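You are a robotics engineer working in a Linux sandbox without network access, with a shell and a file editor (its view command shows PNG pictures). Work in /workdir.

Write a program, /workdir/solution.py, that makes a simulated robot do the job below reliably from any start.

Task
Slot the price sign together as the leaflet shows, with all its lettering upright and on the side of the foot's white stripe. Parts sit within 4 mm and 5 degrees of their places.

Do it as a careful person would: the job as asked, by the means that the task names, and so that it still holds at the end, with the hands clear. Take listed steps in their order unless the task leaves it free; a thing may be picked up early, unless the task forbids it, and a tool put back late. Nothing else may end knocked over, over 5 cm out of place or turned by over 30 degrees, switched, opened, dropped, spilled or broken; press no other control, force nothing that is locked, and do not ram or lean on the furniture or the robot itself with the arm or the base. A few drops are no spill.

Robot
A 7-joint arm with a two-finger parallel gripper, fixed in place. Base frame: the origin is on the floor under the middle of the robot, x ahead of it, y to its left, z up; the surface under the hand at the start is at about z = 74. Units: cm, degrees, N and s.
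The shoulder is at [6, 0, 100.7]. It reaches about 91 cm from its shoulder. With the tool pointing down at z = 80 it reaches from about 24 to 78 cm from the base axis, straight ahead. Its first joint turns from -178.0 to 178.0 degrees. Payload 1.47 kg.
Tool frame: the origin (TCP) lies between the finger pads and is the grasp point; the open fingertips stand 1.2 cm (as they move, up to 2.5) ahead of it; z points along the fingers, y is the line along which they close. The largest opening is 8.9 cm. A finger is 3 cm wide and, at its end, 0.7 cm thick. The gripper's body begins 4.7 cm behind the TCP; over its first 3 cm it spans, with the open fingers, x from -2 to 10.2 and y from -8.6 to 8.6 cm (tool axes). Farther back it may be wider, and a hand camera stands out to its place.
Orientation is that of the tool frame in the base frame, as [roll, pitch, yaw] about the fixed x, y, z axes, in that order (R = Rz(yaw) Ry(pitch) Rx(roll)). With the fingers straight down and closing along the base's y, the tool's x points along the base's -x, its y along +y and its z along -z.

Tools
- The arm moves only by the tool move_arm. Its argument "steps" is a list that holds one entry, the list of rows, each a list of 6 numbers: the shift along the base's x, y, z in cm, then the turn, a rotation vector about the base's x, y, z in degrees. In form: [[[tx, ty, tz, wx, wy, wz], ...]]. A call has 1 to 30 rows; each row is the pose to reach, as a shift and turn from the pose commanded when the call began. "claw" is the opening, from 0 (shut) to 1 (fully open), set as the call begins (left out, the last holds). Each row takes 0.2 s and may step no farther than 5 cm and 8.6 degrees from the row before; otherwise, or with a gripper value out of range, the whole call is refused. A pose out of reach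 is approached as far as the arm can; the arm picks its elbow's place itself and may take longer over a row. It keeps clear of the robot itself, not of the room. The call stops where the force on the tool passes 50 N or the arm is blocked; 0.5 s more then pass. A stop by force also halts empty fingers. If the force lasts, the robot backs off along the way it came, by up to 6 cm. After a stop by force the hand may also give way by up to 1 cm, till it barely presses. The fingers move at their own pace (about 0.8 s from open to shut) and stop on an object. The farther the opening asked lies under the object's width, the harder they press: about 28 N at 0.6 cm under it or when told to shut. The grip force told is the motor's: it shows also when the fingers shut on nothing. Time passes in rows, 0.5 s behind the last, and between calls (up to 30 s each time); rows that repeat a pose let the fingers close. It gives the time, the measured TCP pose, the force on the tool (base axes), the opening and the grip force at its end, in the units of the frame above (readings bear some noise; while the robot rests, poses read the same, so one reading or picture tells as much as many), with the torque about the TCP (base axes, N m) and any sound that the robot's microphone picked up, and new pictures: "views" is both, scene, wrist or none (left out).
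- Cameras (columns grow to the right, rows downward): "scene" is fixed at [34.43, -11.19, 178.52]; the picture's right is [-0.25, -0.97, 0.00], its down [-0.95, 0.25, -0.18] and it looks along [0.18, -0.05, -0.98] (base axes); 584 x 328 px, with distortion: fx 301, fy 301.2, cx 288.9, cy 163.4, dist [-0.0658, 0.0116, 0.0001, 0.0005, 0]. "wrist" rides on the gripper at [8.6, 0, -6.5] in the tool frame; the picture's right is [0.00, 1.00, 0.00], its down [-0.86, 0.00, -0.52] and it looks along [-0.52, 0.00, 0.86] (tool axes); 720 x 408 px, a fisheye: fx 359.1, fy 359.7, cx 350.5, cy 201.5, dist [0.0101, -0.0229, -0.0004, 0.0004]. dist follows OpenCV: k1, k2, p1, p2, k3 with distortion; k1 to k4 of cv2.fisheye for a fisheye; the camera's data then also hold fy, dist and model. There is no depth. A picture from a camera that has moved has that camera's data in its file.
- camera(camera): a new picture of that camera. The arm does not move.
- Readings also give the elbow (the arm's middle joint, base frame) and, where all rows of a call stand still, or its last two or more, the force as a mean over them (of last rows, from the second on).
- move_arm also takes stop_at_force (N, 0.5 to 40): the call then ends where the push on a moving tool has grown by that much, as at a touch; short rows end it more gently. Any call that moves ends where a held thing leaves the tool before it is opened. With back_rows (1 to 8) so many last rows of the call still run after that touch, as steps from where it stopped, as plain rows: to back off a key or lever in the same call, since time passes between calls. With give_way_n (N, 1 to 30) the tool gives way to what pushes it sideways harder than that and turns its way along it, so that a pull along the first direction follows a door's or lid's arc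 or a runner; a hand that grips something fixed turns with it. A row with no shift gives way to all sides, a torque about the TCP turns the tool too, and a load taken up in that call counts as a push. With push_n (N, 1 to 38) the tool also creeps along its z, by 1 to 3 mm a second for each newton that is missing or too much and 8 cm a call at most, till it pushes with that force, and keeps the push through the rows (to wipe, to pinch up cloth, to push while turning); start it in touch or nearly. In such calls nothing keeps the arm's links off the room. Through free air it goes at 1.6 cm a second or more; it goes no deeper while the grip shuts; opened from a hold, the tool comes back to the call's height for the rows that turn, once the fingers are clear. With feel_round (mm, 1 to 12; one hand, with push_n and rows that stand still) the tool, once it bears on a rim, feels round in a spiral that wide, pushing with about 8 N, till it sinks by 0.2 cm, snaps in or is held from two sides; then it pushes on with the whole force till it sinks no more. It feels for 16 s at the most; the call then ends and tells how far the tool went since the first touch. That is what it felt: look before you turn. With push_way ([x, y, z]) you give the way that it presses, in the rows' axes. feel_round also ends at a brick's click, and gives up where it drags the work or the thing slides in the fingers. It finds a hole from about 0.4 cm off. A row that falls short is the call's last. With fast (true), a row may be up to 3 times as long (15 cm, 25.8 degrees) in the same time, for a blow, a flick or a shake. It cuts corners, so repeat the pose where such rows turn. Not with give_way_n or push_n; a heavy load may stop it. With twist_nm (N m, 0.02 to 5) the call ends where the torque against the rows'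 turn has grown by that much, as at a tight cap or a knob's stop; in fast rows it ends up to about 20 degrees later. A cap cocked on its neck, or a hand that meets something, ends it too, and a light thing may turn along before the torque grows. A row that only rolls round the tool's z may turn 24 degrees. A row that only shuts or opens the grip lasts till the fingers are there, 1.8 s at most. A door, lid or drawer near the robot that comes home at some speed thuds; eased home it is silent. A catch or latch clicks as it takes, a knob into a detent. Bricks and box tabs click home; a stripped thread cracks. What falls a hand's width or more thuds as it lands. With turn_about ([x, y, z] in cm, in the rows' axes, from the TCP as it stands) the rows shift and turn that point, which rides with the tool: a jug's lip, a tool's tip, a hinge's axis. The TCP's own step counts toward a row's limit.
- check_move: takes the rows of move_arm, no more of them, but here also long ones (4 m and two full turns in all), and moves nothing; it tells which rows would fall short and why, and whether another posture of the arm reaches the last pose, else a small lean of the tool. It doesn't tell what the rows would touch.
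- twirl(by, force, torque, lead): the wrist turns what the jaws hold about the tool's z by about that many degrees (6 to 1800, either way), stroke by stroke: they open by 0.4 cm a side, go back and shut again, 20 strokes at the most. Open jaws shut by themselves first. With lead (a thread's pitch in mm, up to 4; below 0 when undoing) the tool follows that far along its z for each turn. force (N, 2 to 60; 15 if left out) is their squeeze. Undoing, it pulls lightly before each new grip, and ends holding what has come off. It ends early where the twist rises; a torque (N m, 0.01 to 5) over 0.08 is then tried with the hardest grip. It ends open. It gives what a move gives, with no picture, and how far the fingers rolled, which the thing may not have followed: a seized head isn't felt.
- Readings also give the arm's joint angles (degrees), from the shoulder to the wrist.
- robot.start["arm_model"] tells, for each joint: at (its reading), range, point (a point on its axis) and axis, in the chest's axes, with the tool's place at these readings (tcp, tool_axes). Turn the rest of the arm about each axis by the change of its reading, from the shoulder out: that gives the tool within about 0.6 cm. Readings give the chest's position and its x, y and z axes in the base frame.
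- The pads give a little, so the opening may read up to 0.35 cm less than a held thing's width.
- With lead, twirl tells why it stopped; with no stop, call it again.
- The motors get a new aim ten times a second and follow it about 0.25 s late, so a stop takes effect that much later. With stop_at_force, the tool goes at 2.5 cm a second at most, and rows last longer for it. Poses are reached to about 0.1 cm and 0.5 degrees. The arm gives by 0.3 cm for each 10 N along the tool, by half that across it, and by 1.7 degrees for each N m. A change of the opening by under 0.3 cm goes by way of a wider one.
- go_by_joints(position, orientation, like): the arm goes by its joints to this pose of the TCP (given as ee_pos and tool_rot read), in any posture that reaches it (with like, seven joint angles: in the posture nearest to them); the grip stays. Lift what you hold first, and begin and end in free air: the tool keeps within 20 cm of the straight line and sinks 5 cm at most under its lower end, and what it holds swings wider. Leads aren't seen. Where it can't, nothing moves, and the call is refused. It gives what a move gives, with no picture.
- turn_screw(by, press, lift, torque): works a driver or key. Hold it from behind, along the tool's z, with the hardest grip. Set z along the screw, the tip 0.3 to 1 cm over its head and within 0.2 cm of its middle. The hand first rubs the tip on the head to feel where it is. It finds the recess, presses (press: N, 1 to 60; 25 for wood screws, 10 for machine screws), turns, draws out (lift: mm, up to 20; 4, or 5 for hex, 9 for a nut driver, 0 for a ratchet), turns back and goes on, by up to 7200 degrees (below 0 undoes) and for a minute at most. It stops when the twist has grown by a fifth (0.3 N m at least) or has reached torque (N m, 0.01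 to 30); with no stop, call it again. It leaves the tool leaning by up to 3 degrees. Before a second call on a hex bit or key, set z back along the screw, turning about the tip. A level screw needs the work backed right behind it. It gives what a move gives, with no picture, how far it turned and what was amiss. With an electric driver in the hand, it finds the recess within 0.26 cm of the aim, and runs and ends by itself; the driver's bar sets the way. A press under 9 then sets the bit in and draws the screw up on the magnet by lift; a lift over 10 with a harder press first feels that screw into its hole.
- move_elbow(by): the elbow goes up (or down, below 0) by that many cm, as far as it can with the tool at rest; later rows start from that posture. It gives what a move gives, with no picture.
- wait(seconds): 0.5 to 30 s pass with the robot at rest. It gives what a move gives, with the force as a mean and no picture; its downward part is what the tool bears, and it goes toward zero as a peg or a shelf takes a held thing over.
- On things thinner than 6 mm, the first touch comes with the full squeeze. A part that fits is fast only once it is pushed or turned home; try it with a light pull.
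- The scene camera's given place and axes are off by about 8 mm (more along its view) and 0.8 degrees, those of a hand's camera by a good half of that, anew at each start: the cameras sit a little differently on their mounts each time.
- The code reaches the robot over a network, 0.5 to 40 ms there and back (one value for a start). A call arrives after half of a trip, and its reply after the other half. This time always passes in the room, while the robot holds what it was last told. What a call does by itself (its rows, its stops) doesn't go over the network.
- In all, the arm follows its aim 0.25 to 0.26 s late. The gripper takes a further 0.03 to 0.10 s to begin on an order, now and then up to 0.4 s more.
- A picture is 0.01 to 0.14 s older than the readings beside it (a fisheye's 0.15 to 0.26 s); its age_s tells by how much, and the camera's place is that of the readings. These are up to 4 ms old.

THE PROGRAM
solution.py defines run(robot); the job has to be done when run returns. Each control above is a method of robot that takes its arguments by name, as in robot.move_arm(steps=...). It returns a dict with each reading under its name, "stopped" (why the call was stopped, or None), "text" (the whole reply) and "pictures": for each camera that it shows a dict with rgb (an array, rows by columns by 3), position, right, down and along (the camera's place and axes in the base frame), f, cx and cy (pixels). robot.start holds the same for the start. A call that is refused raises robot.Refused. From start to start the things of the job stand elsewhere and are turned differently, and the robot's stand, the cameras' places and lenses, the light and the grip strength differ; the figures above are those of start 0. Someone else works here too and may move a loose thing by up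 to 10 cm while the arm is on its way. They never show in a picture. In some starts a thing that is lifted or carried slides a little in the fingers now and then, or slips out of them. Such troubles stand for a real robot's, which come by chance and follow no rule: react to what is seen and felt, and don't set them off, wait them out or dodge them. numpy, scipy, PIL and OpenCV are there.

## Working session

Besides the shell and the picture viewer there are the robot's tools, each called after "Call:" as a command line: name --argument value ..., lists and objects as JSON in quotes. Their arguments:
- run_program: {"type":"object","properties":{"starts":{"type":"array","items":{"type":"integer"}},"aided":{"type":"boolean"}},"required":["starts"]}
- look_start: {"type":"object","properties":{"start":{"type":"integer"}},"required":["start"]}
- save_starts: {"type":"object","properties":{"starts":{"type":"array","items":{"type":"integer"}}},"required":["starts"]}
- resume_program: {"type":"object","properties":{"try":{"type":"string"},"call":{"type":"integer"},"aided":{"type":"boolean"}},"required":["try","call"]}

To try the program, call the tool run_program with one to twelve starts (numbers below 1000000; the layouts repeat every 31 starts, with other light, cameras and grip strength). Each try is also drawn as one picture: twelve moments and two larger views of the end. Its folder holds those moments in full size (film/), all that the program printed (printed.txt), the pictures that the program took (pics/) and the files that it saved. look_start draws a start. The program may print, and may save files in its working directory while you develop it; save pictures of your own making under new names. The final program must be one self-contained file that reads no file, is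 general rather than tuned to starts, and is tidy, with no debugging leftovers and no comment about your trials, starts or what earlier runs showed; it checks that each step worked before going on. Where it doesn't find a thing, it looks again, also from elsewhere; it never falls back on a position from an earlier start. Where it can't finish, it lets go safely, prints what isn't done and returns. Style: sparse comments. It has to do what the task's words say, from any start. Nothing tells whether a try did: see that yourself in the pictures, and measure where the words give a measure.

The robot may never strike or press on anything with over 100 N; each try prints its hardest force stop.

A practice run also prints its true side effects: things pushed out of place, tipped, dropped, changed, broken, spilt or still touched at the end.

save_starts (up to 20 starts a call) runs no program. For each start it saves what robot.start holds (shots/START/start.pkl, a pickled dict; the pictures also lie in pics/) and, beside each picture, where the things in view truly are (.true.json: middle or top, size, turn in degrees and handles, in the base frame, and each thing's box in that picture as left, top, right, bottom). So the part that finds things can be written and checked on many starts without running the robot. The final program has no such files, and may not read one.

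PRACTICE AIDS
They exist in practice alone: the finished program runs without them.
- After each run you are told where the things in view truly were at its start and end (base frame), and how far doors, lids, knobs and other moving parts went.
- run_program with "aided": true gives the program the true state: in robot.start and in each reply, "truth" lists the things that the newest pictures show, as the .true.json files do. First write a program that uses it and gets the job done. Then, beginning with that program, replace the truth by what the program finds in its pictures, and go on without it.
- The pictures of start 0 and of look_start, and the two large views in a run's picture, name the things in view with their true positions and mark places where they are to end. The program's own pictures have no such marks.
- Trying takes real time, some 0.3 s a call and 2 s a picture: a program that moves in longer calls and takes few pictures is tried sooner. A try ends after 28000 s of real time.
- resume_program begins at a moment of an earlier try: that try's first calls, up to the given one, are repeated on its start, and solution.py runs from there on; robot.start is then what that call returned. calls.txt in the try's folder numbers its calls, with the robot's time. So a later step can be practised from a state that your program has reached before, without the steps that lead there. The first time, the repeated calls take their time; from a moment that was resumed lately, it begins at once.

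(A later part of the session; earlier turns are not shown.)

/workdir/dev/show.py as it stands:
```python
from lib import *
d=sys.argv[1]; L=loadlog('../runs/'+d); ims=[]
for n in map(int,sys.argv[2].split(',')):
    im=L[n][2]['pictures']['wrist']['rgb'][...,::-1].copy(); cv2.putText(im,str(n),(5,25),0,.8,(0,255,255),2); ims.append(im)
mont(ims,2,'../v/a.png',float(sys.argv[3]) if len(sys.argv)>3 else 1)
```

Call:
run_program --starts '[22,7,19,4,8,10,12,13,15,16]' --aided true

```text
start 22: the program ran to its end; ended at 635 s after 285 calls; force stops 0; side effects: none; picture: runs/022_start22/film.png
truly, at the start (base frame, cm): sign foot middle [54.4, -20.1, 75.4], turned 14.0 degrees; grooved upright middle [54.4, -38.0, 75.1], turned -66.0 degrees; grooved upright middle [56.0, -46.8, 75.1], turned -89.0 degrees; grooved upright middle [58.9, -55.4, 75.1], turned -105.0 degrees; blue name slat middle [52.2, 0.2, 76.9], turned -97.0 degrees; red name slat middle [41.3, 1.5, 76.9], turned -97.0 degrees; yellow name slat middle [46.7, 0.9, 76.9], turned -97.0 degrees; blue price slat middle [74.9, 4.0, 76.9], turned -80.0 degrees; red price slat middle [80.3, 5.0, 76.9], turned -80.0 degrees; yellow price slat middle [69.5, 3.0, 76.9], turned -80.0 degrees; header rail middle [75.4, -16.8, 76.2], turned -80.0 degrees; name slat rest middle [46.7, 0.9, 74.8], turned -97.0 degrees; red line plug middle [50.0, 23.4, 74.8], turned -18.0 degrees; blue line plug middle [55.4, 23.4, 74.8], turned -18.0 degrees; yellow line plug middle [60.8, 23.4, 74.8], turned -18.0 degrees; price slat rest middle [74.9, 4.0, 74.8], turned -80.0 degrees
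truly, at the end (base frame, cm): sign foot middle [54.3, -20.0, 75.4], turned 14.0 degrees; grooved upright middle [70.5, -12.3, 75.2], turned 6.0 degrees; grooved upright middle [58.2, -19.1, 83.8], turned -166.0 degrees; grooved upright middle [65.5, -17.2, 83.8], turned 14.0 degrees; blue name slat middle [52.2, 0.2, 76.9], turned -97.0 degrees; red name slat middle [41.3, 1.5, 76.9], turned -97.0 degrees; yellow name slat middle [46.7, 0.9, 76.9], turned -97.0 degrees; blue price slat middle [74.9, 4.0, 76.9], turned -80.0 degrees; yellow price slat middle [69.5, 3.0, 76.9], turned -80.0 degrees; header rail middle [42.0, -40.0, 76.2], turned 0.0 degrees; plastic cup middle [91.5, -6.0, 80.4], turned 90.0 degrees; price slat rest middle [74.9, 4.0, 74.8], turned -80.0 degrees; plastic cup middle [91.3, 1.7, 80.4], turned 130.0 degrees; price sign leaflet middle [91.9, -32.5, 87.3], turned -90.0 degrees; plastic cup middle [99.1, -5.7, 80.4], turned -110.0 degrees; plastic cup middle [91.1, 9.4, 80.4], turned 170.0 degrees
Not done: the fingers met something on the way to the upright. Missing from the sign: upright, blue name slat, blue price slat, red name slat, red price slat, yellow name slat, yellow price slat, header.
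calls 284 real 978 cpu 139 troubles 11

start 7: the program ran to its end; ended at 551 s after 262 calls; force stops 0; side effects: none; picture: runs/022_start7/film.png
truly, at the start (base frame, cm): sign foot middle [66.6, -8.5, 75.4], turned -131.0 degrees; grooved upright middle [57.4, -29.8, 75.1], turned -98.0 degrees; grooved upright middle [59.3, -36.3, 75.1], turned -84.0 degrees; grooved upright middle [69.2, -43.6, 75.1], turned -96.0 degrees; blue name slat middle [55.9, 17.8, 76.9], turned -100.0 degrees; red name slat middle [45.0, 19.7, 76.9], turned -100.0 degrees; yellow name slat middle [50.5, 18.8, 76.9], turned -100.0 degrees; blue price slat middle [74.1, 12.8, 76.9], turned -107.0 degrees; red price slat middle [79.4, 11.2, 76.9], turned -107.0 degrees; yellow price slat middle [68.8, 14.5, 76.9], turned -107.0 degrees; header rail middle [42.6, -11.5, 76.2], turned -126.0 degrees; name slat rest middle [50.5, 18.8, 74.8], turned -100.0 degrees; price slat rest middle [74.1, 12.8, 74.8], turned -107.0 degrees
truly, at the end (base frame, cm): sign foot middle [66.6, -8.5, 75.4], turned -131.0 degrees; grooved upright middle [74.2, 0.2, 83.8], turned 49.0 degrees; grooved upright middle [63.9, -11.5, 83.8], turned 49.0 degrees; grooved upright middle [59.0, -17.1, 83.8], turned 49.0 degrees; blue name slat middle [69.1, -5.6, 79.1], turned -131.0 degrees; red name slat middle [69.0, -5.7, 83.7], turned -132.0 degrees; yellow name slat middle [69.1, -5.6, 88.3], turned -131.0 degrees; blue price slat middle [61.4, -14.3, 79.1], turned -131.0 degrees; red price slat middle [61.4, -14.3, 83.7], turned -131.0 degrees; yellow price slat middle [61.5, -14.2, 88.3], turned -132.0 degrees; header rail middle [66.6, -8.5, 93.0], turned -132.0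 degrees; price slat rest middle [74.0, 12.8, 74.8], turned -107.0 degrees; name slat rest middle [50.5, 18.8, 74.8], turned -100.0 degrees; plastic cup middle [91.5, 4.0, 80.4], turned 90.0 degrees; plastic cup middle [91.3, 11.7, 80.4], turned 130.0 degrees; plastic cup middle [91.1, 19.4, 80.4], turned 170.0 degrees
calls 257 real 876 cpu 95 troubles 2

start 19: the program ran to its end; ended at 877 s after 392 calls; force stops 0; side effects: none; picture: runs/022_start19/film.png
truly, at the start (base frame, cm): sign foot middle [72.1, -7.9, 75.4], turned 76.0 degrees; grooved upright middle [52.9, -27.0, 75.1], turned -74.0 degrees; grooved upright middle [55.3, -35.9, 75.1], turned -98.0 degrees; grooved upright middle [62.4, -43.5, 75.1], turned -103.0 degrees; blue name slat middle [55.9, 18.9, 76.9], turned -53.0 degrees; red name slat middle [47.0, 12.3, 76.9], turned -53.0 degrees; yellow name slat middle [51.5, 15.6, 76.9], turned -53.0 degrees; blue price slat middle [74.3, 14.7, 76.9], turned -82.0 degrees; red price slat middle [79.7, 15.5, 76.9], turned -82.0 degrees; yellow price slat middle [68.8, 13.9, 76.9], turned -82.0 degrees; header rail middle [43.5, -12.1, 76.2], turned -3.0 degrees; name slat rest middle [51.5, 15.6, 74.8], turned -53.0 degrees; red line plug middle [55.0, 33.4, 74.8], turned -18.0 degrees; blue line plug middle [60.4, 33.4, 74.8], turned -18.0 degrees; yellow line plug middle [65.8, 33.4, 74.8], turned -18.0 degrees; white line plug middle [71.2, 33.4, 74.8], turned -18.0 degrees
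truly, at the end (base frame, cm): sign foot middle [68.9, -7.8, 75.4], turned 76.0 degrees; grooved upright middle [71.6, 3.4, 83.8], turned -104.0 degrees; grooved upright middle [69.8, -3.9, 83.8], turned 76.0 degrees; grooved upright middle [66.2, -19.0, 83.8], turned -104.0 degrees; blue name slat middle [68.0, -11.4, 79.1], turned 76.0 degrees; red name slat middle [68.0, -11.4, 83.7], turned 77.0 degrees; yellow name slat middle [72.2, -2.8, 79.1], turned -104.0 degrees; blue price slat middle [70.7, -0.3, 79.1], turned 77.0 degrees; red price slat middle [70.7, -0.3, 83.7], turned 76.0 degrees; yellow price slat middle [69.3, 14.0, 76.9], turned -83.0 degrees; header rail middle [43.5, -12.1, 76.2], turned -3.0 degrees; name slat rest middle [51.4, 15.6, 74.8], turned -53.0 degrees; red line plug middle [55.0, 33.4, 74.8], turned -18.0 degrees; blue line plug middle [60.4, 33.4, 74.8], turned -18.0 degrees; yellow line plug middle [65.8, 33.4, 74.8], turned -18.0 degrees; white line plug middle [71.2, 33.4, 74.8], turned -18.0 degrees
Not done: the yellow name slat is not to be found. Missing from the sign: yellow name slat, yellow price slat, header.
calls 389 real 1318 cpu 167 troubles 9

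start 4: the program ran to its end; ended at 853 s after 373 calls; force stops 0; side effects: none; picture: runs/022_start4/film.png
truly, at the start (base frame, cm): sign foot middle [70.3, -6.7, 75.4], turned -89.0 degrees; grooved upright middle [65.5, -27.2, 75.1], turned -92.0 degrees; grooved upright middle [68.6, -36.0, 75.1], turned -83.0 degrees; grooved upright middle [58.1, -43.4, 75.1], turned -97.0 degrees; blue name slat middle [51.6, 11.1, 76.9], turned -94.0 degrees; red name slat middle [40.6, 11.9, 76.9], turned -94.0 degrees; yellow name slat middle [46.1, 11.5, 76.9], turned -94.0 degrees; blue price slat middle [69.3, 15.7, 76.9], turned -104.0 degrees; red price slat middle [74.7, 14.3, 76.9], turned -104.0 degrees; yellow price slat middle [64.0, 17.0, 76.9], turned -104.0 degrees; header rail middle [43.1, -13.8, 76.2], turned -146.0 degrees; name slat rest middle [46.1, 11.5, 74.8], turned -94.0 degrees; price slat rest middle [69.3, 15.7, 74.8], turned -104.0 degrees; red line plug middle [50.0, 33.4, 74.8], turned -18.0 degrees; blue line plug middle [55.4, 33.4, 74.8], turned -18.0 degrees; yellow line plug middle [60.8, 33.4, 74.8], turned -18.0 degrees
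truly, at the end (base frame, cm): sign foot middle [70.3, -6.7, 75.4], turned -89.0 degrees; grooved upright middle [70.4, -18.2, 83.8], turned 91.0 degrees; grooved upright middle [70.4, -10.7, 83.8], turned 91.0 degrees; grooved upright middle [70.2, 4.7, 83.8], turned 91.0 degrees; blue name slat middle [70.3, -3.0, 79.1], turned -89.0 degrees; red name slat middle [70.3, -3.0, 83.7], turned -89.0 degrees; yellow name slat middle [46.1, 11.5, 76.9], turned -94.0 degrees; blue price slat middle [70.4, -14.5, 79.1], turned -89.0 degrees; red price slat middle [72.4, -14.1, 79.1], turned -88.0 degrees; yellow price slat middle [64.0, 17.0, 76.9], turned -104.0 degrees; header rail middle [43.1, -13.8, 76.2], turned -146.0 degrees; price sign leaflet middle [91.7, -23.4, 87.3], turned -93.0 degrees; name slat rest middle [46.1, 11.5, 74.8], turned -94.0 degrees; price slat rest middle [69.4, 15.7, 74.8], turned -104.0 degrees; plastic cup middle [91.5, 4.0, 80.4], turned 90.0 degrees; plastic cup middle [91.3, 11.7, 80.4], turned 130.0 degrees
Not done: the red price slat is no longer where it was. Missing from the sign: red price slat, yellow name slat, yellow price slat, header.
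calls 369 real 1316 cpu 193 troubles 9

start 8: the program ran to its end; ended at 729 s after 322 calls; force stops 0; side effects: none; picture: runs/022_start8/film.png
truly, at the start (base frame, cm): sign foot middle [65.2, -7.6, 75.4], turned -69.0 degrees; grooved upright middle [62.8, -31.0, 75.1], turned -85.0 degrees; grooved upright middle [61.7, -37.1, 75.1], turned -92.0 degrees; grooved upright middle [62.6, -43.9, 75.1], turned -82.0 degrees; blue name slat middle [60.8, 21.6, 76.9], turned -79.0 degrees; red name slat middle [49.9, 19.6, 76.9], turned -79.0 degrees; yellow name slat middle [55.3, 20.6, 76.9], turned -79.0 degrees; blue price slat middle [77.1, 13.8, 76.9], turned -86.0 degrees; red price slat middle [82.6, 14.2, 76.9], turned -86.0 degrees; yellow price slat middle [71.6, 13.4, 76.9], turned -86.0 degrees; header rail middle [47.4, -13.7, 76.2], turned -111.0 degrees
truly, at the end (base frame, cm): sign foot middle [65.2, -7.6, 75.4], turned -69.0 degrees; grooved upright middle [69.3, -18.3, 83.8], turned 111.0 degrees; grooved upright middle [66.7, -11.3, 83.8], turned 111.0 degrees; grooved upright middle [61.2, 3.1, 83.8], turned 111.0 degrees; blue name slat middle [63.9, -4.1, 79.1], turned -69.0 degrees; red name slat middle [63.9, -4.1, 83.7], turned -69.0 degrees; yellow name slat middle [64.0, -4.1, 88.3], turned -69.0 degrees; blue price slat middle [68.0, -14.9, 79.1], turned -69.0 degrees; red price slat middle [68.0, -14.9, 83.7], turned -70.0 degrees; yellow price slat middle [68.1, -14.9, 88.3], turned -69.0 degrees; header rail middle [65.3, -7.6, 93.0], turned -69.0 degrees; plastic cup middle [91.5, 4.0, 80.4], turned 90.0 degrees; price slat rest middle [77.2, 13.8, 74.8], turned -85.0 degrees; plastic cup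 middle [91.3, 11.7, 80.4], turned 130.0 degrees; plastic cup middle [91.1, 19.4, 80.4], turned 170.0 degrees; plastic cup middle [99.1, 4.3, 80.4], turned -110.0 degrees
calls 317 real 1088 cpu 135 troubles 4

start 10: the program ran to its end; ended at 582 s after 214 calls; force stops 0; side effects: none; picture: runs/022_start10/film.png
truly, at the start (base frame, cm): sign foot middle [65.4, -24.0, 75.4], turned -104.0 degrees; grooved upright middle [54.2, -45.4, 75.1], turned -90.0 degrees; grooved upright middle [60.9, -51.3, 75.1], turned -88.0 degrees; grooved upright middle [53.2, -57.4, 75.1], turned -94.0 degrees; blue name slat middle [52.4, 2.1, 76.9], turned -79.0 degrees; red name slat middle [41.6, 0.1, 76.9], turned -79.0 degrees; yellow name slat middle [47.0, 1.1, 76.9], turned -79.0 degrees; blue price slat middle [72.4, -1.6, 76.9], turned -112.0 degrees; red price slat middle [77.4, -3.7, 76.9], turned -112.0 degrees; yellow price slat middle [67.3, 0.5, 76.9], turned -112.0 degrees; header rail middle [37.8, -36.9, 76.2], turned -103.0 degrees; name slat rest middle [47.0, 1.1, 74.8], turned -79.0 degrees; red line plug middle [50.0, 18.4, 74.8], turned -18.0 degrees; blue line plug middle [55.4, 18.4, 74.8], turned -18.0 degrees; yellow line plug middle [60.8, 18.4, 74.8], turned -18.0 degrees; white line plug middle [66.2, 18.4, 74.8], turned -18.0 degrees
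truly, at the end (base frame, cm): sign foot middle [65.4, -24.0, 75.4], turned -104.0 degrees; grooved upright middle [60.4, -35.2, 85.7], turned 77.0 degrees; grooved upright middle [62.9, -45.0, 75.1], turned -91.0 degrees; grooved upright middle [53.2, -57.4, 75.1], turned -94.0 degrees; blue name slat middle [52.4, 2.1, 76.9], turned -79.0 degrees; red name slat middle [41.6, 0.1, 76.9], turned -79.0 degrees; yellow name slat middle [47.0, 1.1, 76.9], turned -79.0 degrees; blue price slat middle [72.4, -1.6, 76.9], turned -112.0 degrees; red price slat middle [77.4, -3.7, 76.9], turned -112.0 degrees; yellow price slat middle [67.3, 0.5, 76.9], turned -112.0 degrees; header rail middle [37.8, -36.9, 76.2], turned -103.0 degrees; name slat rest middle [47.0, 1.1, 74.8], turned -79.0 degrees; price slat rest middle [72.4, -1.6, 74.8], turned -112.0 degrees
Not done: the foot is no longer where it was. Missing from the sign: upright, upright, upright, blue name slat, blue price slat, red name slat, red price slat, yellow name slat, yellow price slat, header.
calls 213 real 994 cpu 174 troubles 8

start 12: the program ran to its end; ended at 1459 s after 649 calls; force stops 0; side effects: none; picture: runs/022_start12/film.png
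truly, at the start (base frame, cm): sign foot middle [66.4, -9.7, 75.4], turned 105.0 degrees; grooved upright middle [59.0, -30.3, 75.1], turned -92.0 degrees; grooved upright middle [60.4, -36.4, 75.1], turned -93.0 degrees; grooved upright middle [66.3, -43.8, 75.1], turned -105.0 degrees; blue name slat middle [51.5, 13.1, 76.9], turned -116.0 degrees; red name slat middle [41.6, 17.9, 76.9], turned -116.0 degrees; yellow name slat middle [46.6, 15.5, 76.9], turned -116.0 degrees; blue price slat middle [67.8, 20.1, 76.9], turned -115.0 degrees; red price slat middle [72.7, 17.8, 76.9], turned -115.0 degrees; yellow price slat middle [62.8, 22.4, 76.9], turned -115.0 degrees; header rail middle [40.5, -5.0, 76.2], turned 2.0 degrees
truly, at the end (base frame, cm): sign foot middle [66.4, -9.7, 75.4], turned 105.0 degrees; grooved upright middle [69.3, -20.8, 83.8], turned 105.0 degrees; grooved upright middle [65.3, -5.8, 83.8], turned 105.0 degrees; grooved upright middle [63.5, 1.4, 83.8], turned 105.0 degrees; blue name slat middle [67.3, -13.3, 79.1], turned 105.0 degrees; red name slat middle [67.3, -13.4, 83.7], turned 105.0 degrees; yellow name slat middle [67.3, -13.4, 88.3], turned 105.0 degrees; blue price slat middle [64.4, -2.2, 79.1], turned 105.0 degrees; red price slat middle [64.4, -2.2, 83.7], turned 105.0 degrees; yellow price slat middle [64.4, -2.2, 88.3], turned 105.0 degrees; header rail middle [66.4, -9.7, 93.0], turned 105.0 degrees; price sign leaflet middle [90.8, -26.7, 87.3], turned -90.0 degrees; name slat rest middle [46.6, 15.5, 74.8], turned -116.0 degrees
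calls 646 real 2031 cpu 300 troubles 6

start 13: the program ran to its end; ended at 607 s after 277 calls; force stops 0; side effects: none; picture: runs/022_start13/film.png
truly, at the start (base frame, cm): sign foot middle [61.4, -17.5, 75.4], turned 92.0 degrees; grooved upright middle [63.5, -36.8, 75.1], turned -97.0 degrees; grooved upright middle [56.8, -44.5, 75.1], turned -80.0 degrees; grooved upright middle [52.6, -51.7, 75.1], turned -83.0 degrees; blue name slat middle [56.8, 7.4, 76.9], turned -92.0 degrees; red name slat middle [45.8, 7.7, 76.9], turned -92.0 degrees; yellow name slat middle [51.3, 7.5, 76.9], turned -92.0 degrees; blue price slat middle [68.8, 8.5, 76.9], turned -58.0 degrees; red price slat middle [73.5, 11.5, 76.9], turned -58.0 degrees; yellow price slat middle [64.2, 5.6, 76.9], turned -58.0 degrees; header rail middle [36.8, -17.8, 76.2], turned 50.0 degrees; name slat rest middle [51.3, 7.5, 74.8], turned -92.0 degrees
truly, at the end (base frame, cm): sign foot middle [61.4, -17.5, 75.4], turned 92.0 degrees; grooved upright middle [61.0, -6.0, 83.8], turned 92.0 degrees; grooved upright middle [61.9, -29.0, 83.8], turned 92.0 degrees; grooved upright middle [61.3, -13.5, 83.8], turned 92.0 degrees; blue name slat middle [61.6, -21.3, 79.1], turned 92.0 degrees; red name slat middle [61.6, -21.3, 83.7], turned 92.0 degrees; yellow name slat middle [61.6, -21.3, 88.3], turned 92.0 degrees; blue price slat middle [61.2, -9.8, 79.1], turned 92.0 degrees; red price slat middle [61.1, -9.7, 83.7], turned 93.0 degrees; yellow price slat middle [61.2, -9.7, 88.3], turned 92.0 degrees; header rail middle [61.5, -17.5, 93.0], turned 92.0 degrees; name slat rest middle [51.3, 7.5, 74.8], turned -92.0 degrees; price sign leaflet middle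 [87.2, -35.6, 87.3], turned -88.0 degrees
calls 272 real 939 cpu 104 troubles 2

start 15: the program ran to its end; ended at 765 s after 316 calls; force stops 0; side effects: none; picture: runs/022_start15/film.png
truly, at the start (base frame, cm): sign foot middle [72.4, -7.3, 75.4], turned 88.0 degrees; grooved upright middle [53.3, -27.2, 75.1], turned -82.0 degrees; grooved upright middle [60.9, -35.8, 75.1], turned -81.0 degrees; grooved upright middle [60.6, -44.9, 75.1], turned -113.0 degrees; blue name slat middle [62.5, 20.8, 76.9], turned -86.0 degrees; red name slat middle [51.5, 20.0, 76.9], turned -86.0 degrees; yellow name slat middle [57.0, 20.4, 76.9], turned -86.0 degrees; blue price slat middle [75.5, 13.8, 76.9], turned -90.0 degrees; red price slat middle [81.0, 13.9, 76.9], turned -90.0 degrees; yellow price slat middle [70.0, 13.8, 76.9], turned -90.0 degrees; header rail middle [49.9, -6.9, 76.2], turned 119.0 degrees; name slat rest middle [57.0, 20.4, 74.8], turned -86.0 degrees; price slat rest middle [75.5, 13.8, 74.8], turned -90.0 degrees; red line plug middle [50.0, 33.4, 74.8], turned -18.0 degrees
truly, at the end (base frame, cm): sign foot middle [69.2, -7.0, 75.4], turned 88.0 degrees; grooved upright middle [68.9, -18.5, 83.8], turned 88.0 degrees; grooved upright middle [69.3, -2.9, 83.8], turned 88.0 degrees; grooved upright middle [69.6, 4.5, 83.8], turned 88.0 degrees; blue name slat middle [69.1, -10.8, 79.1], turned 88.0 degrees; red name slat middle [69.1, -10.6, 83.7], turned 88.0 degrees; yellow name slat middle [69.1, -10.8, 88.3], turned 88.0 degrees; blue price slat middle [69.5, 0.8, 79.1], turned 88.0 degrees; red price slat middle [69.4, 0.9, 83.7], turned 88.0 degrees; yellow price slat middle [69.5, 0.7, 88.3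], turned 88.0 degrees; header rail middle [69.2, -7.0, 93.0], turned 88.0 degrees; price slat rest middle [75.3, 13.8, 74.8], turned -90.0 degrees; name slat rest middle [57.0, 20.4, 74.8], turned -86.0 degrees; price sign leaflet middle [92.1, -24.4, 87.3], turned -91.0 degrees; plastic cup middle [91.5, 4.0, 80.4], turned 90.0 degrees
calls 311 real 1177 cpu 172 troubles 2

start 16: the program ran to its end; ended at 964 s after 427 calls; force stops 0; side effects: none; picture: runs/022_start16/film.png
truly, at the start (base frame, cm): sign foot middle [69.5, -19.6, 75.4], turned 70.0 degrees; grooved upright middle [65.3, -40.0, 75.1], turned -89.0 degrees; grooved upright middle [53.8, -44.7, 75.1], turned -89.0 degrees; grooved upright middle [48.0, -51.6, 75.1], turned -98.0 degrees; blue name slat middle [49.4, 5.0, 76.9], turned -62.0 degrees; red name slat middle [39.7, -0.2, 76.9], turned -62.0 degrees; yellow name slat middle [44.6, 2.4, 76.9], turned -62.0 degrees; blue price slat middle [70.1, 4.9, 76.9], turned -89.0 degrees; red price slat middle [75.6, 5.0, 76.9], turned -89.0 degrees; yellow price slat middle [64.6, 4.8, 76.9], turned -89.0 degrees; header rail middle [48.2, -22.4, 76.2], turned -80.0 degrees; name slat rest middle [44.6, 2.4, 74.8], turned -62.0 degrees; red line plug middle [50.0, 23.4, 74.8], turned -18.0 degrees; blue line plug middle [55.4, 23.4, 74.8], turned -18.0 degrees; yellow line plug middle [60.8, 23.4, 74.8], turned -18.0 degrees; white line plug middle [66.2, 23.4, 74.8], turned -18.0 degrees
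truly, at the end (base frame, cm): sign foot middle [66.2, -18.5, 75.4], turned 71.0 degrees; grooved upright middle [70.0, -7.7, 83.8], turned 71.0 degrees; grooved upright middle [67.6, -14.8, 83.8], turned 70.0 degrees; grooved upright middle [62.4, -29.4, 83.8], turned -109.0 degrees; blue name slat middle [65.0, -22.1, 79.1], turned 71.0 degrees; red name slat middle [65.0, -22.1, 83.7], turned 71.0 degrees; yellow name slat middle [65.0, -22.1, 88.3], turned 71.0 degrees; blue price slat middle [68.8, -11.3, 79.1], turned 71.0 degrees; red price slat middle [68.8, -11.2, 83.7], turned 71.0 degrees; yellow price slat middle [68.8, -11.3, 88.3], turned 71.0 degrees; header rail middle [66.3, -18.5, 93.1], turned 71.0 degrees; name slat rest middle [44.6, 2.4, 74.8], turned -62.0 degrees; price slat rest middle [70.1, 4.9, 74.8], turned -89.0 degrees; plastic cup middle [91.5, -6.0, 80.4], turned 90.0 degrees; plastic cup middle [91.3, 1.7, 80.4], turned 130.0 degrees
calls 423 real 1423 cpu 198 troubles 3
```

```bash
cd /workdir/runs && for s in 22 19 4 10; do echo == $s; grep -nE "^(>>|any way|trace of|shove|MEND|press|WEDGED)" 022_start$s/trace.txt | sed 's/np.str_//g' | cut -c1-150 | head -34; done; echo; cat ../dev/p1.txt | cut -c1-150 | grep -E "TROUBLE|NODRAG"; wc -l ../dev/p1.txt ../dev/mc2.txt;  grep -E "TROUBLE|shove" ../dev/mc2.txt
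```

```text
== 22
28:>> test drops [{'name': ('upright'), 'where': ('way'), 'skip': 2, 'last': None}, {'name': ('red price slat'), 'where': ('end'), 'skip': 0, 'last': 
35:>> Trouble: the arm was stopped: stopped in row 7: the held thing left the tool; the commanded pose is now the measured one
46:trace of upright [ 70.   -13.6   74.47]
56:any way upright [ 70.52 -12.28  75.37] [ 0.01 -1.   -0.03] 0.54 lying 0.67 3
70:>> Trouble: the arm was stopped: the held thing left the tool; the commanded pose is now the measured one
80:trace of upright [ 61.2  -50.    74.47]
88:any way upright [ 56.54 -50.59  75.12] [-0.01  1.    0.  ] 0.82 lying 0.82 2
103:>> TEST DROP upright way
105:>> Trouble: the arm was stopped: the held thing left the tool; the commanded pose is now the measured one
115:trace of upright [ 67.6  -37.2   74.47]
122:any way upright [ 68.82 -38.59  75.09] [0.01 1.   0.  ] 0.88 lying 0.87 4
224:>> Trouble: the fingers met something on the way to the upright
246:>> Trouble: the fingers met something on the way to the upright
268:>> Trouble: the fingers met something on the way to the upright
290:>> Trouble: the fingers met something on the way to the upright
312:>> Trouble: the fingers met something on the way to the upright
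334:>> Trouble: the fingers met something on the way to the upright
356:>> Trouble: the fingers met something on the way to the upright
378:>> Trouble: the fingers met something on the way to the upright
380:>> Not done: the fingers met something on the way to the upright. Missing from the sign: upright, blue name slat, blue price slat, red name slat, 
== 19
40:>> test drops [{'name': ('upright'), 'where': ('way'), 'skip': 2, 'last': None}, {'name': ('yellow name slat'), 'where': ('over'), 'skip': 0, 'last
123:>> TEST DROP upright way
125:>> Trouble: the arm was stopped: the held thing left the tool; the commanded pose is now the measured one
135:trace of upright [ 72.4 -34.   74.5]
142:any way upright [ 71.6  -32.44  75.11] [ 0.01  1.   -0.  ] 0.86 lying 0.89 4
340:>> TEST DROP yellow name slat over
367:MEND yellow name slat inf
368:>> Trouble: the yellow name slat is not in its place
397:>> Trouble: the yellow name slat is not to be found
426:>> Trouble: the yellow name slat is not to be found
455:>> Trouble: the yellow name slat is not to be found
484:>> Trouble: the yellow name slat is not to be found
513:>> Trouble: the yellow name slat is not to be found
542:>> Trouble: the yellow name slat is not to be found
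571:>> Trouble: the yellow name slat is not to be found
572:>> Not done: the yellow name slat is not to be found. Missing from the sign: yellow name slat, yellow price slat, header.
== 4
27:>> test drops [{'name': ('upright'), 'where': ('lift'), 'skip': 2, 'last': None}, {'name': ('red price slat'), 'where': ('over'), 'skip': 0, 'last'
86:>> TEST DROP upright lift
88:>> Trouble: the arm was stopped: the held thing left the tool; the commanded pose is now the measured one
99:trace of upright [ 62.8  -38.4   74.44]
107:any way upright [ 59.78 -37.39  75.12] [-1.  0. -0.] 0.85 lying 0.85 3
274:>> TEST DROP red price slat over
301:MEND red price slat inf
302:>> Trouble: the red price slat is not in its place
311:trace of red price slat [ 70.48 -14.42  83.64]
320:trace of yellow price slat [64.01 16.95 76.84]
329:any way yellow price slat [64.03 16.97 76.79] [-0. -0.  1.] 0.87 lying 0.15 1
349:trace of red price slat [ 70.48 -14.42  83.64]
360:>> Trouble: the red price slat is not to be found
369:trace of red price slat [ 70.48 -14.42  83.64]
396:trace of red price slat [ 70.48 -14.42  83.64]
407:>> Trouble: the red price slat is not to be found
416:trace of red price slat [ 70.48 -14.42  83.64]
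443:trace of red price slat [ 70.48 -14.42  83.64]
454:>> Trouble: the red price slat is not to be found
463:trace of red price slat [ 70.48 -14.42  83.64]
472:any way red price slat [ 72.4  -13.33  78.29] [-1.    0.02  0.  ] 0.53 lying 0.41 1
478:>> Trouble: the red price slat is no longer where it was
493:>> Trouble: the red price slat is no longer where it was
508:>> Trouble: the red price slat is no longer where it was
523:>> Trouble: the red price slat is no longer where it was
524:>> Not done: the red price slat is no longer where it was. Missing from the sign: red price slat, yellow name slat, yellow price slat, header.
== 10
27:>> test drops [{'name': ('upright'), 'where': ('over'), 'skip': 0, 'last': None}, {'name': ('blue name slat'), 'where': ('lift'), 'skip': 0, 'last'
35:>> TEST DROP upright over
60:MEND upright inf
61:>> Trouble: the upright is not in its place
70:trace of upright [40.4   6.   74.43]
79:trace of upright [68.    2.4  78.93]
100:trace of upright [ 60.4  -36.8   78.93]
130:>> Trouble: the fingers did not get the upright squarely
140:trace of upright [ 61.6  -44.8   74.43]
147:any way upright [ 62.92 -44.97  75.13] [ 0.01  1.   -0.  ] 0.86 lying 0.87 2
148:trace of upright [46.    6.8  78.93]
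157:trace of upright [68.    2.4  78.93]
178:trace of upright [ 60.8  -36.    87.93]
187:any way upright [ 60.45 -35.23  85.68] [-0. -0.  1.] 0.84 lying 0.30 1
194:>> Trouble: the foot is no longer where it was
210:>> Trouble: the foot is no longer where it was
226:>> Trouble: the foot is no longer where it was
242:>> Trouble: the foot is no longer where it was
258:>> Trouble: the foot is no longer where it was
274:>> Trouble: the foot is no longer where it was
276:>> Not done: the foot is no longer where it was. Missing from the sign: upright, upright, upright, blue name slat, blue price slat, red name slat,

  31 ../dev/p1.txt
  84 ../dev/mc2.txt
 115 total
113 L8 k0 upright on table [ 60. -40.] y 34s 1.7 >sign shove5 5.4 >sign
138 L19 k4 blue price slat on foot [67.  1.] y 5s TROUBLE no shove
```

```bash
cd /workdir/runs && for s in 7 8 12 13 15 16; do echo == $s; grep -nE "^(>> [TN]|any way|shove|MEND|press|WEDGED)" 022_start$s/trace.txt | sed 's/np.str_//g' | cut -c1-130 | head -34; done
```

```text
== 7
29:>> TEST DROP upright lift
31:>> Trouble: the arm was stopped: the held thing left the tool; the commanded pose is now the measured one
52:any way upright [ 58.85 -29.68  75.04] [0.01 1.   0.  ] 0.95 lying 0.96 4
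220:>> TEST DROP red name slat lift
222:>> Trouble: the arm was stopped: the held thing left the tool; the commanded pose is now the measured one
242:any way red name slat [44.89 19.15 76.82] [-0.  0. -1.] 0.95 lying 0.43 1
== 8
61:>> TEST DROP upright lift
63:>> Trouble: the arm was stopped: the held thing left the tool; the commanded pose is now the measured one
84:any way upright [ 62.46 -36.66  75.09] [-0.01 -1.   -0.  ] 0.88 lying 0.87 4
98:>> Trouble: the arm was stopped: the held thing left the tool; the commanded pose is now the measured one
118:any way upright [ 62.4  -36.32  75.12] [ 0.01  1.   -0.  ] 0.87 lying 0.89 4
194:>> TEST DROP blue name slat lift
196:>> Trouble: the arm was stopped: the held thing left the tool; the commanded pose is now the measured one
216:any way blue name slat [60.55 21.61 76.87] [-0.   -0.19  0.98] 0.91 lying 0.48 1
221:>> Trouble: the blue name slat is no longer where it was
== 12
110:>> TEST DROP upright over
233:>> TEST DROP red price slat over
261:MEND red price slat inf
262:>> Trouble: the red price slat is not in its place
336:>> Trouble: the red price slat is not to be found
410:>> Trouble: the red price slat is not to be found
484:>> Trouble: the red price slat is not to be found
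558:>> Trouble: the red price slat is not to be found
632:>> Trouble: the red price slat is not to be found
677:any way red price slat [74.1  -2.78 74.39] [ 0.02 -1.   -0.  ] 0.93 lying 0.93 1
== 13
29:>> TEST DROP upright lift
31:>> Trouble: the arm was stopped: the held thing left the tool; the commanded pose is now the measured one
50:any way upright [ 57.19 -43.16  75.13] [-0. -1. -0.] 0.92 lying 0.93 2
158:>> TEST DROP blue name slat lift
160:>> Trouble: the arm was stopped: the held thing left the tool; the commanded pose is now the measured one
180:any way blue name slat [57.75  6.62 77.85] [0.   0.01 1.  ] 0.95 lying 0.32 1
== 15
42:>> TEST DROP upright lift
44:>> Trouble: the arm was stopped: the held thing left the tool; the commanded pose is now the measured one
64:any way upright [ 53.45 -28.19  75.14] [ 0. -1. -0.] 0.87 lying 0.89 12
229:>> TEST DROP red name slat lift
231:>> Trouble: the arm was stopped: the held thing left the tool; the commanded pose is now the measured one
251:any way red name slat [50.05 22.18 75.96] [0.   1.   0.02] 0.79 lying 0.25 2
== 16
73:>> TEST DROP upright lift
75:>> Trouble: the arm was stopped: the held thing left the tool; the commanded pose is now the measured one
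94:any way upright [ 53.48 -46.88  75.21] [ 1.    0.02 -0.  ] 0.88 lying 0.86 3
189:WEDGED [-0.14  0.   -0.66]
217:MEND upright inf
218:>> Trouble: the upright is not in its place
235:any way upright [ 69.68 -31.93  77.05] [ 0.01 -0.96 -0.27] 0.89 lying 0.44 4
410:>> TEST DROP yellow name slat end
412:>> Trouble: the arm was stopped: the held thing left the tool; the commanded pose is now the measured one
459:any way yellow name slat [ 57.44 -19.51  76.3 ] [ 0.  0. -1.] 0.89 lying 0.87 1
```

```bash
cd /workdir/runs && sed -n 160,200p 022_start16/trace.txt | cut -c1-200; echo; sed -n 196,226p 022_start22/trace.txt | cut -c1-200
```

```text
  push [-1.37  1.47  5.31]
   #112 260.7 move [60.78, -28.89, 86.02] [179.9, 45.3, 160.9] [17, 31, -45, 116, 111, 20, 80] F [1.1, -1.5, 0.9] w 2.38   
   #113 261.6 move [60.78, -28.89, 86.02] [179.8, 45.3, 160.8] [17, 31, -45, 116, 111, 20, 80] F [0.1, -0.8, 0.7] w 2.38  stopped in row 2: the force on the tool changed by as much a 
lower [-0.05 -0.01  1.22] [ 0.1 -0.8  0.7] True
   #114 262.9 move [60.8, -28.88, 86.02] [179.9, 45.2, 161.2] [17, 31, -45, 116, 111, 20, 80] F [0.57, -1.13, 4.45] w 2.38   
  push [ 0.57 -1.13  4.45]
   #115 263.8 move [60.83, -28.9, 86.02] [179.8, 45.0, 161.1] [17, 31, -45, 116, 110, 20, 81] F [0.5, 0.6, 2.5] w 2.38   
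   #116 265.5 move [60.73, -28.83, 86.72] [179.7, 44.7, 161.1] [17, 30, -45, 116, 108, 19, 83] F [0.0, 0.18, -0.33] w 2.38   
   #117 266.2 move [60.76, -28.8, 88.3] [179.7, 44.8, 161.1] [18, 28, -45, 116, 103, 18, 86] F [-0.4, -0.2, -0.2] w 2.38   
   #118 267.9 move [53.15, -26.34, 89.67] [179.7, 44.7, 161.1] [24, 10, -49, 131, 108, 10, 72] F [-0.66, -0.04, -0.35] w 2.38 PIC  
held upright [ 1.5  -0.02  1.36] 98 0.40 1.00
sign [-0.07  0.07  0.   -0.   -0.   -0.27] 593 0.99 1.00
   #119 270.4 move [60.8, -28.9, 87.73] [179.8, 45.1, 161.0] [18, 29, -46, 116, 106, 19, 84] F [-0.6, -0.5, 6.8] w 2.38   
   #120 271.6 move [60.85, -28.9, 87.69] [179.7, 45.5, 161.0] [18, 29, -46, 116, 107, 19, 83] F [0.4, -0.2, -0.4] w 2.38  stopped in row 3: the force on the tool changed by as much a 
lower [ 0.13 -0.11  2.89] [ 0.4 -0.2 -0.4] True
   #121 272.9 move [60.75, -28.82, 87.69] [180.0, 45.4, 160.7] [18, 29, -46, 116, 107, 18, 83] F [0.45, 0.23, 4.64] w 2.38   
  push [0.45 0.23 4.64]
   #122 273.8 move [60.78, -28.83, 87.69] [-180.0, 45.2, 160.7] [18, 29, -46, 116, 107, 18, 83] F [0.9, -0.3, 4.8] w 2.38   
   #123 274.9 move [60.78, -28.83, 87.67] [-179.9, 45.1, 160.8] [18, 29, -46, 116, 106, 18, 84] F [-0.8, -0.5, 0.2] w 2.38  stopped in row 3: the force on the tool changed by as much a 
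lower [ 0.06 -0.04  2.87] [-0.8 -0.5  0.2] True
   #124 276.2 move [60.78, -28.86, 87.66] [-180.0, 45.2, 160.7] [18, 29, -46, 116, 107, 18, 84] F [-0.63, 0.61, 5.31] w 2.38   
  push [-0.63  0.61  5.31]
   #125 277.2 move [60.71, -28.81, 87.66] [-179.9, 45.4, 160.8] [18, 29, -46, 116, 108, 18, 83] F [0.8, -1.0, 2.9] w 2.38   
   #126 278.2 move [60.7, -28.8, 87.65] [-180.0, 45.1, 160.7] [18, 29, -45, 116, 107, 18, 83] F [1.1, 0.2, 2.5] w 2.38  stopped in row 3: the force on the tool changed by as much a 
lower [-0.02 -0.01  2.85] [1.1 0.2 2.5] True
   #127 279.5 move [60.71, -28.82, 87.64] [180.0, 45.2, 160.6] [18, 29, -45, 116, 107, 18, 83] F [-0.71, 0.45, 6.02] w 2.38   
  push [-0.71  0.45  6.02]
   #128 280.5 move [60.7, -28.79, 87.64] [-179.8, 45.3, 160.8] [18, 29, -46, 116, 107, 18, 83] F [-0.2, -0.2, 3.2] w 2.38   
   #129 282.2 move [60.69, -28.7, 88.42] [-179.9, 45.1, 160.7] [18, 27, -46, 117, 104, 17, 85] F [-0.14, 0.0, -0.66] w 2.38   
WEDGED [-0.14  0.   -0.66]
   #130 283.5 move [60.67, -28.73, 87.65] [-180.0, 45.1, 160.7] [18, 28, -45, 116, 107, 17, 83] F [-0.2, -0.8, 1.9] w 2.38   
   #131 284.8 move [60.68, -28.71, 87.54] [179.4, 44.9, 160.3] [18, 28, -45, 116, 106, 18, 84] F [-0.05, -0.23, 0.36] w 4.75   
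   #132 285.9 move [60.71, -28.71, 91.51] [179.5, 44.8, 160.4] [19, 23, -46, 117, 93, 15, 94] F [0.3, 1.3, -0.2] w 4.75   
   #133 289.1 move [60.65, -28.76, 99.02] [180.0, 44.9, 160.7] [28, 13, -55, 119, 64, 14, 119] F [0.2, 0.2, -0.3] w 8.86   
   #134 291.0 go_b [55.19, -19.62, 102.92] [-179.9, 9.2, -174.1] [-10, 3, -13, 104, 5, 63, 148] F [-0.4, 0.0, -0.4] w 8.86   
   #135 292.1 move [55.19, -19.65, 102.9] [180.0, 9.1, -174.1] [-10, 3, -13, 104, 5, 63, 148] F [-0.1, 0.08, 0.02] w 8.86 PIC  
foot [ 66.22 -18.61  75.46] 70.8
inspect upright [ 0.   -0.    0.   -0.41 -0.06  0.62] 214 0.92 1.00
inspect upright [ 0.01 -0.    0.01 -0.36  0.13  0.56] 241 0.93 1.00
inspect upright [-0.   -0.    0.29 -1.32  0.36  0.21] 183 0.12 0.77
inspect upright [ 0.01 -0.    1.61 -1.55 -6.01 -0.11] 253 0.19 0.46

plan header 4.22 [ 0.26 -0.   -0.97] [0.  0.  1.8] [0. 0. 0.] 4.3 [ -6.76  59.55  -5.47  59.29 -11.3   56.75  76.53]
   #143 355.5 go_b [71.95, -21.94, 97.57] [-179.9, -14.9, -80.0] [-10, 44, -7, 54, -8, 75, 66] F [-0.6, -0.2, 0.1] w 8.87   
   #144 356.6 move [72.37, -22.11, 96.95] [-179.9, -14.9, -79.9] [-10, 45, -7, 53, -8, 74, 66] F [0.08, 0.3, -0.28] w 4.37 PIC  
hover [-0.03 -0.03  0.  ] 0.04880936518173859
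   #145 359.2 move [75.44, -16.94, 82.04] [-179.9, -14.9, -79.9] [-6, 56, -5, 58, -11, 60, 75] F [0.3, 0.2, -0.6] w 4.3   
   #146 361.5 move [75.57, -16.89, 77.99] [-179.9, -14.9, -79.9] [-6, 59, -5, 59, -11, 56, 76] F [-0.7, 0.5, 1.9] w 4.36   
   #147 362.8 move [75.57, -16.9, 78.03] [-180.0, -15.0, -79.9] [-6, 59, -5, 58, -11, 56, 76] F [-0.81, -0.24, 2.45] w 3.01 PIC  
held header [ 0.    0.01 -0.05] 53 0.79 0.98
   #148 364.0 move [75.54, -16.93, 79.53] [-179.9, -15.0, -79.9] [-6, 58, -5, 59, -11, 58, 75] F [0.4, 0.0, -1.6] w 3.01   
   #149 366.6 move [71.49, -16.09, 99.99] [-180.0, -15.0, -79.9] [-5, 39, -6, 58, -10, 77, 71] F [-0.3, 0.2, -2.1] w 3.01   
   #150 369.9 go_b [42.03, -40.05, 100.05] [179.8, -14.8, -0.1] [-46, 5, -6, 108, 14, 57, -59] F [0.1, 1.1, -2.7] w 3.01   
   #151 371.8 move [42.02, -40.07, 80.85] [180.0, -14.8, -0.1] [-46, 21, -3, 120, 25, 31, -70] F [-0.1, -0.21, -2.78] w 3.01 PIC  
held header [-0.    0.03  0.01] 44 0.95 0.88
   #152 373.8 move [42.08, -40.03, 78.66] [180.0, -14.8, -0.1] [-47, 23, -2, 120, 26, 28, -72] F [-0.6, -0.2, -2.7] w 3.01   
   #153 375.2 move [42.13, -40.0, 78.07] [180.0, -14.9, -0.1] [-47, 24, -2, 120, 27, 27, -73] F [-0.2, -0.6, -1.9] w 3.01  stopped in row 4: the force on the tool changed by as much a 
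lower [ 0.08 -0.    0.04] [-0.2 -0.6 -1.9] True
   #154 376.5 move [42.02, -40.04, 78.04] [180.0, -14.9, -0.1] [-47, 24, -2, 120, 27, 27, -73] F [-0.05, -0.05, -0.36] w 5.35   
   #155 377.6 move [42.03, -39.97, 82.01] [180.0, -14.9, -0.1] [-46, 19, -4, 120, 24, 32, -70] F [-0.7, 0.5, -0.1] w 5.35   
plan upright 3.27 [ 0.    0.71 -0.71] [-0.   -1.89  0.7 ] [0. 0. 0.] 3.7 [ 32.16  60.56 -42.33  85.06 -13.12  44.12 100.72]
   #156 380.3 move [42.01, -40.12, 98.46] [180.0, -14.8, 0.0] [-45, 6, -7, 109, 15, 55, -60] F [-0.3, -0.2, -0.1] w 3.68   
   #157 382.4 go_b [56.49, -31.3, 99.9] [169.7, -6.8, -43.1] [-5, 22, -27, 87, -1, 68, 13] F [-0.2, 0.7, -0.2] w 3.68   
   #158 384.6 go_b [70.53, -11.53, 98.53] [179.9, -45.0, -83.3] [34, 41, -46, 79, -17, 63, 88] F [-0.3, -0.6, -0.8] w 3.68   
   #159 386.3 move [70.52, -11.45, 85.05] [179.9, -45.0, -83.3] [33, 51, -43, 86, -16, 50, 97] F [-0.03, -0.27, -0.87] w 3.68 PIC  
hover [-0.01 -0.09 -0.  ] 1.0042351721116969
   #160 388.4 move [70.61, -11.63, 80.94] [180.0, -45.0, -84.4] [32, 56, -42, 84, -15, 48, 99] F [-0.1, 0.4, 0.3] w 3.68   
   #161 390.4 move [70.55, -11.55, 78.25] [179.9, -45.0, -84.3] [31, 58, -41, 84, -14, 46, 101] F [0.9, 0.1, 1.5] w 3.68  stopped in row 1: the force on the tool changed by as much a 
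   #162 391.3 move [70.56, -11.54, 78.25] [179.9, -45.0, -84.3] [31, 58, -41, 84, -14, 46, 101] F [-0.3, 0.5, 0.7] w 3.68  stopped in row 1: the force on the tool changed by as much a 
   #163 392.0 move [70.46, -11.62, 80.79] [179.9, -44.9, -84.2] [32, 55, -42, 85, -15, 47, 99] F [-0.7, 0.0, -0.5] w 3.68   
>> Trouble: the fingers met something on the way to the upright
   #164 393.6 move [70.54, -11.46, 98.61] [-179.8, -45.0, -84.5] [34, 42, -46, 78, -17, 64, 89] F [-0.3, 0.5, -0.9] w 8.82   
   #165 395.5 go_b [55.92, 13.97, 107.95] [179.9, -31.0, 0.3] [18, -13, 0, 124, -14, 40, 26] F [0.3, -0.2, 0.1] w 8.82   
```

```bash
cd /workdir/runs && sed -n 132,160p 022_start16/trace.txt | cut -c1-200; cd ../dev; python show.py 022_start16 103,105,107,108,118,135 1; sed -n 28,35p ../runs/022_start22/trace.txt | cut -c1-200
```

```text
   #94 229.6 go_b [47.21, -51.64, 97.76] [-179.9, -45.2, -6.9] [-57, 21, -1, 99, 56, 43, -90] F [0.1, -0.1, -0.4] w 8.88   
   #95 231.3 move [47.32, -51.51, 85.0] [-179.6, -45.1, -7.1] [-60, 32, 2, 101, 69, 35, -107] F [0.02, -0.02, -0.41] w 4.84 PIC  
hover [-0.01  0.09 -0.  ] 0.5408165434541845
   #96 233.3 move [47.2, -51.45, 80.98] [179.9, -45.1, -7.5] [-60, 36, 4, 101, 74, 32, -113] F [0.6, 0.0, 0.1] w 4.84   
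   #97 235.4 move [47.27, -51.54, 77.04] [179.8, -45.2, -7.5] [-61, 42, 5, 99, 78, 30, -118] F [0.0, -0.3, 0.3] w 4.84   
   #98 236.7 move [47.25, -51.52, 77.0] [179.8, -45.1, -7.5] [-61, 42, 5, 99, 78, 30, -118] F [0.37, -0.11, -0.05] w 2.38 PIC  
held upright [-0.02  0.03  0.06] 91 0.95 1.00
   #99 237.9 move [47.19, -51.5, 78.51] [179.9, -45.1, -7.6] [-61, 40, 4, 100, 76, 31, -117] F [-0.4, -1.4, -0.7] w 2.38   
   #100 239.9 move [47.26, -51.53, 98.97] [179.9, -45.1, -7.5] [-57, 19, -2, 100, 55, 43, -88] F [-0.1, 0.3, -0.8] w 2.38   
   #101 245.5 go_b [53.17, -26.35, 105.56] [179.9, 44.8, 161.0] [-11, -13, -17, 135, 16, 13, 154] F [0.5, -0.4, -1.8] w 2.38   
   #102 247.6 move [53.24, -26.33, 89.39] [179.9, 44.8, 161.0] [23, 11, -48, 130, 110, 10, 71] F [0.16, 0.06, -1.13] w 2.38 PIC  
held upright [ 0.21 -0.    0.18] 93 1.00 1.00
SLID [ 0.21 -0.    0.18]
sign [-0.01  0.02  0.   -0.   -0.    0.04] 593 0.98 1.00
   #103 249.9 move [60.86, -28.88, 87.31] [179.9, 44.8, 161.0] [18, 30, -46, 116, 106, 19, 84] F [-0.1, -0.8, -1.0] w 2.38   
   #104 251.9 move [60.89, -28.9, 86.26] [179.9, 44.8, 161.0] [18, 31, -46, 115, 109, 19, 82] F [-0.4, -0.4, -0.9] w 2.38  stopped in row 6: the force on the tool changed by as much a 
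lower [ 0.06 -0.02  1.46] [-0.4 -0.4 -0.9] True
   #105 253.2 move [60.88, -28.91, 86.05] [179.9, 44.8, 161.0] [17, 32, -46, 115, 110, 20, 81] F [-0.09, 0.05, 0.08] w 2.38   
  push [-0.09  0.05  0.08]
   #106 254.1 move [60.89, -28.9, 86.13] [179.9, 44.8, 161.0] [17, 31, -46, 115, 110, 20, 82] F [0.5, -0.1, -1.3] w 2.38   
   #107 255.1 move [60.88, -28.92, 86.04] [179.9, 44.9, 161.0] [17, 31, -46, 115, 110, 20, 81] F [0.6, -0.5, 0.5] w 2.38  stopped in row 2: the force on the tool changed by as much a 
lower [ 0.05 -0.04  1.24] [ 0.6 -0.5  0.5] True
   #108 256.4 move [60.85, -28.94, 86.04] [179.7, 45.0, 160.9] [17, 31, -46, 115, 110, 20, 81] F [-0.3, 0.97, 4.75] w 2.38   
  push [-0.3   0.97  4.75]
   #109 257.4 move [60.85, -28.91, 86.04] [179.9, 45.0, 160.9] [17, 32, -46, 115, 111, 20, 81] F [0.6, -0.3, 3.7] w 2.38   
   #110 258.5 move [60.83, -28.91, 86.03] [179.9, 45.2, 161.0] [17, 31, -45, 116, 111, 20, 80] F [0.4, -0.4, 0.2] w 2.38  stopped in row 2: the force on the tool changed by as much a 
lower [-0.   -0.03  1.23] [ 0.4 -0.4  0.2] True
   #111 259.8 move [60.82, -28.92, 86.01] [179.8, 45.3, 160.9] [17, 31, -45, 116, 111, 20, 80] F [-1.37, 1.47, 5.31] w 2.38   
  push [-1.37  1.47  5.31]
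>> test drops [{'name': np.str_('upright'), 'where': np.str_('way'), 'skip': 2, 'last': None}, {'name': np.str_('red price slat'), 'where': np.str_('end'), 'skip': 0, 'last': None}]
   #23 85.9 move [53.71, -38.33, 78.4] [-179.9, -45.0, 24.0] [-87, 48, 44, 106, 26, 29, -103] F [-0.6, -0.5, -0.4] w 2.4   
   #24 87.9 move [53.72, -38.19, 98.97] [-179.8, -44.9, 23.9] [-93, 26, 50, 101, 29, 50, -89] F [0.1, 0.8, -1.4] w 2.4   
   #25 89.6 go_b [58.83, -19.81, 105.49] [177.7, -1.0, 70.4] [-45, 17, 30, 83, -7, 79, -85] F [0.4, -0.8, -0.6] w 2.4   
   #26 90.8 go_b [60.53, -14.59, 106.77] [178.6, 22.9, 85.6] [-22, 15, 19, 85, -28, 80, -84] F [-0.5, 0.4, -1.8] w 2.4   
   #27 91.9 go_b [63.21, -7.74, 105.61] [-179.6, 44.7, 104.3] [0, 12, 9, 96, -49, 73, -79] F [-1.1, 0.6, -0.3] w 2.4   
   #28 94.2 move [63.41, -7.61, 89.21] [179.9, 45.1, 104.0] [0, 23, 6, 107, -58, 59, -61] F [-0.02, -0.1, -0.67] w 0.02 PIC stopped in row 7: the held thing left the tool; the commande ['heard: thud']
>> Trouble: the arm was stopped: stopped in row 7: the held thing left the tool; the commanded pose is now the measured oneTraceback (most recent call last):
  File "/workdir/dev/show.py", line 4, in <module>
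    im=L[n][2]['pictures']['wrist']['rgb'][...,::-1].copy(); cv2.putText(im,str(n),(5,25),0,.8,(0,255,255),2); ims.append(im)
       ~~~~~~~~~~~~~~~~~~~^^^^^^^^^
KeyError: 'wrist'
```

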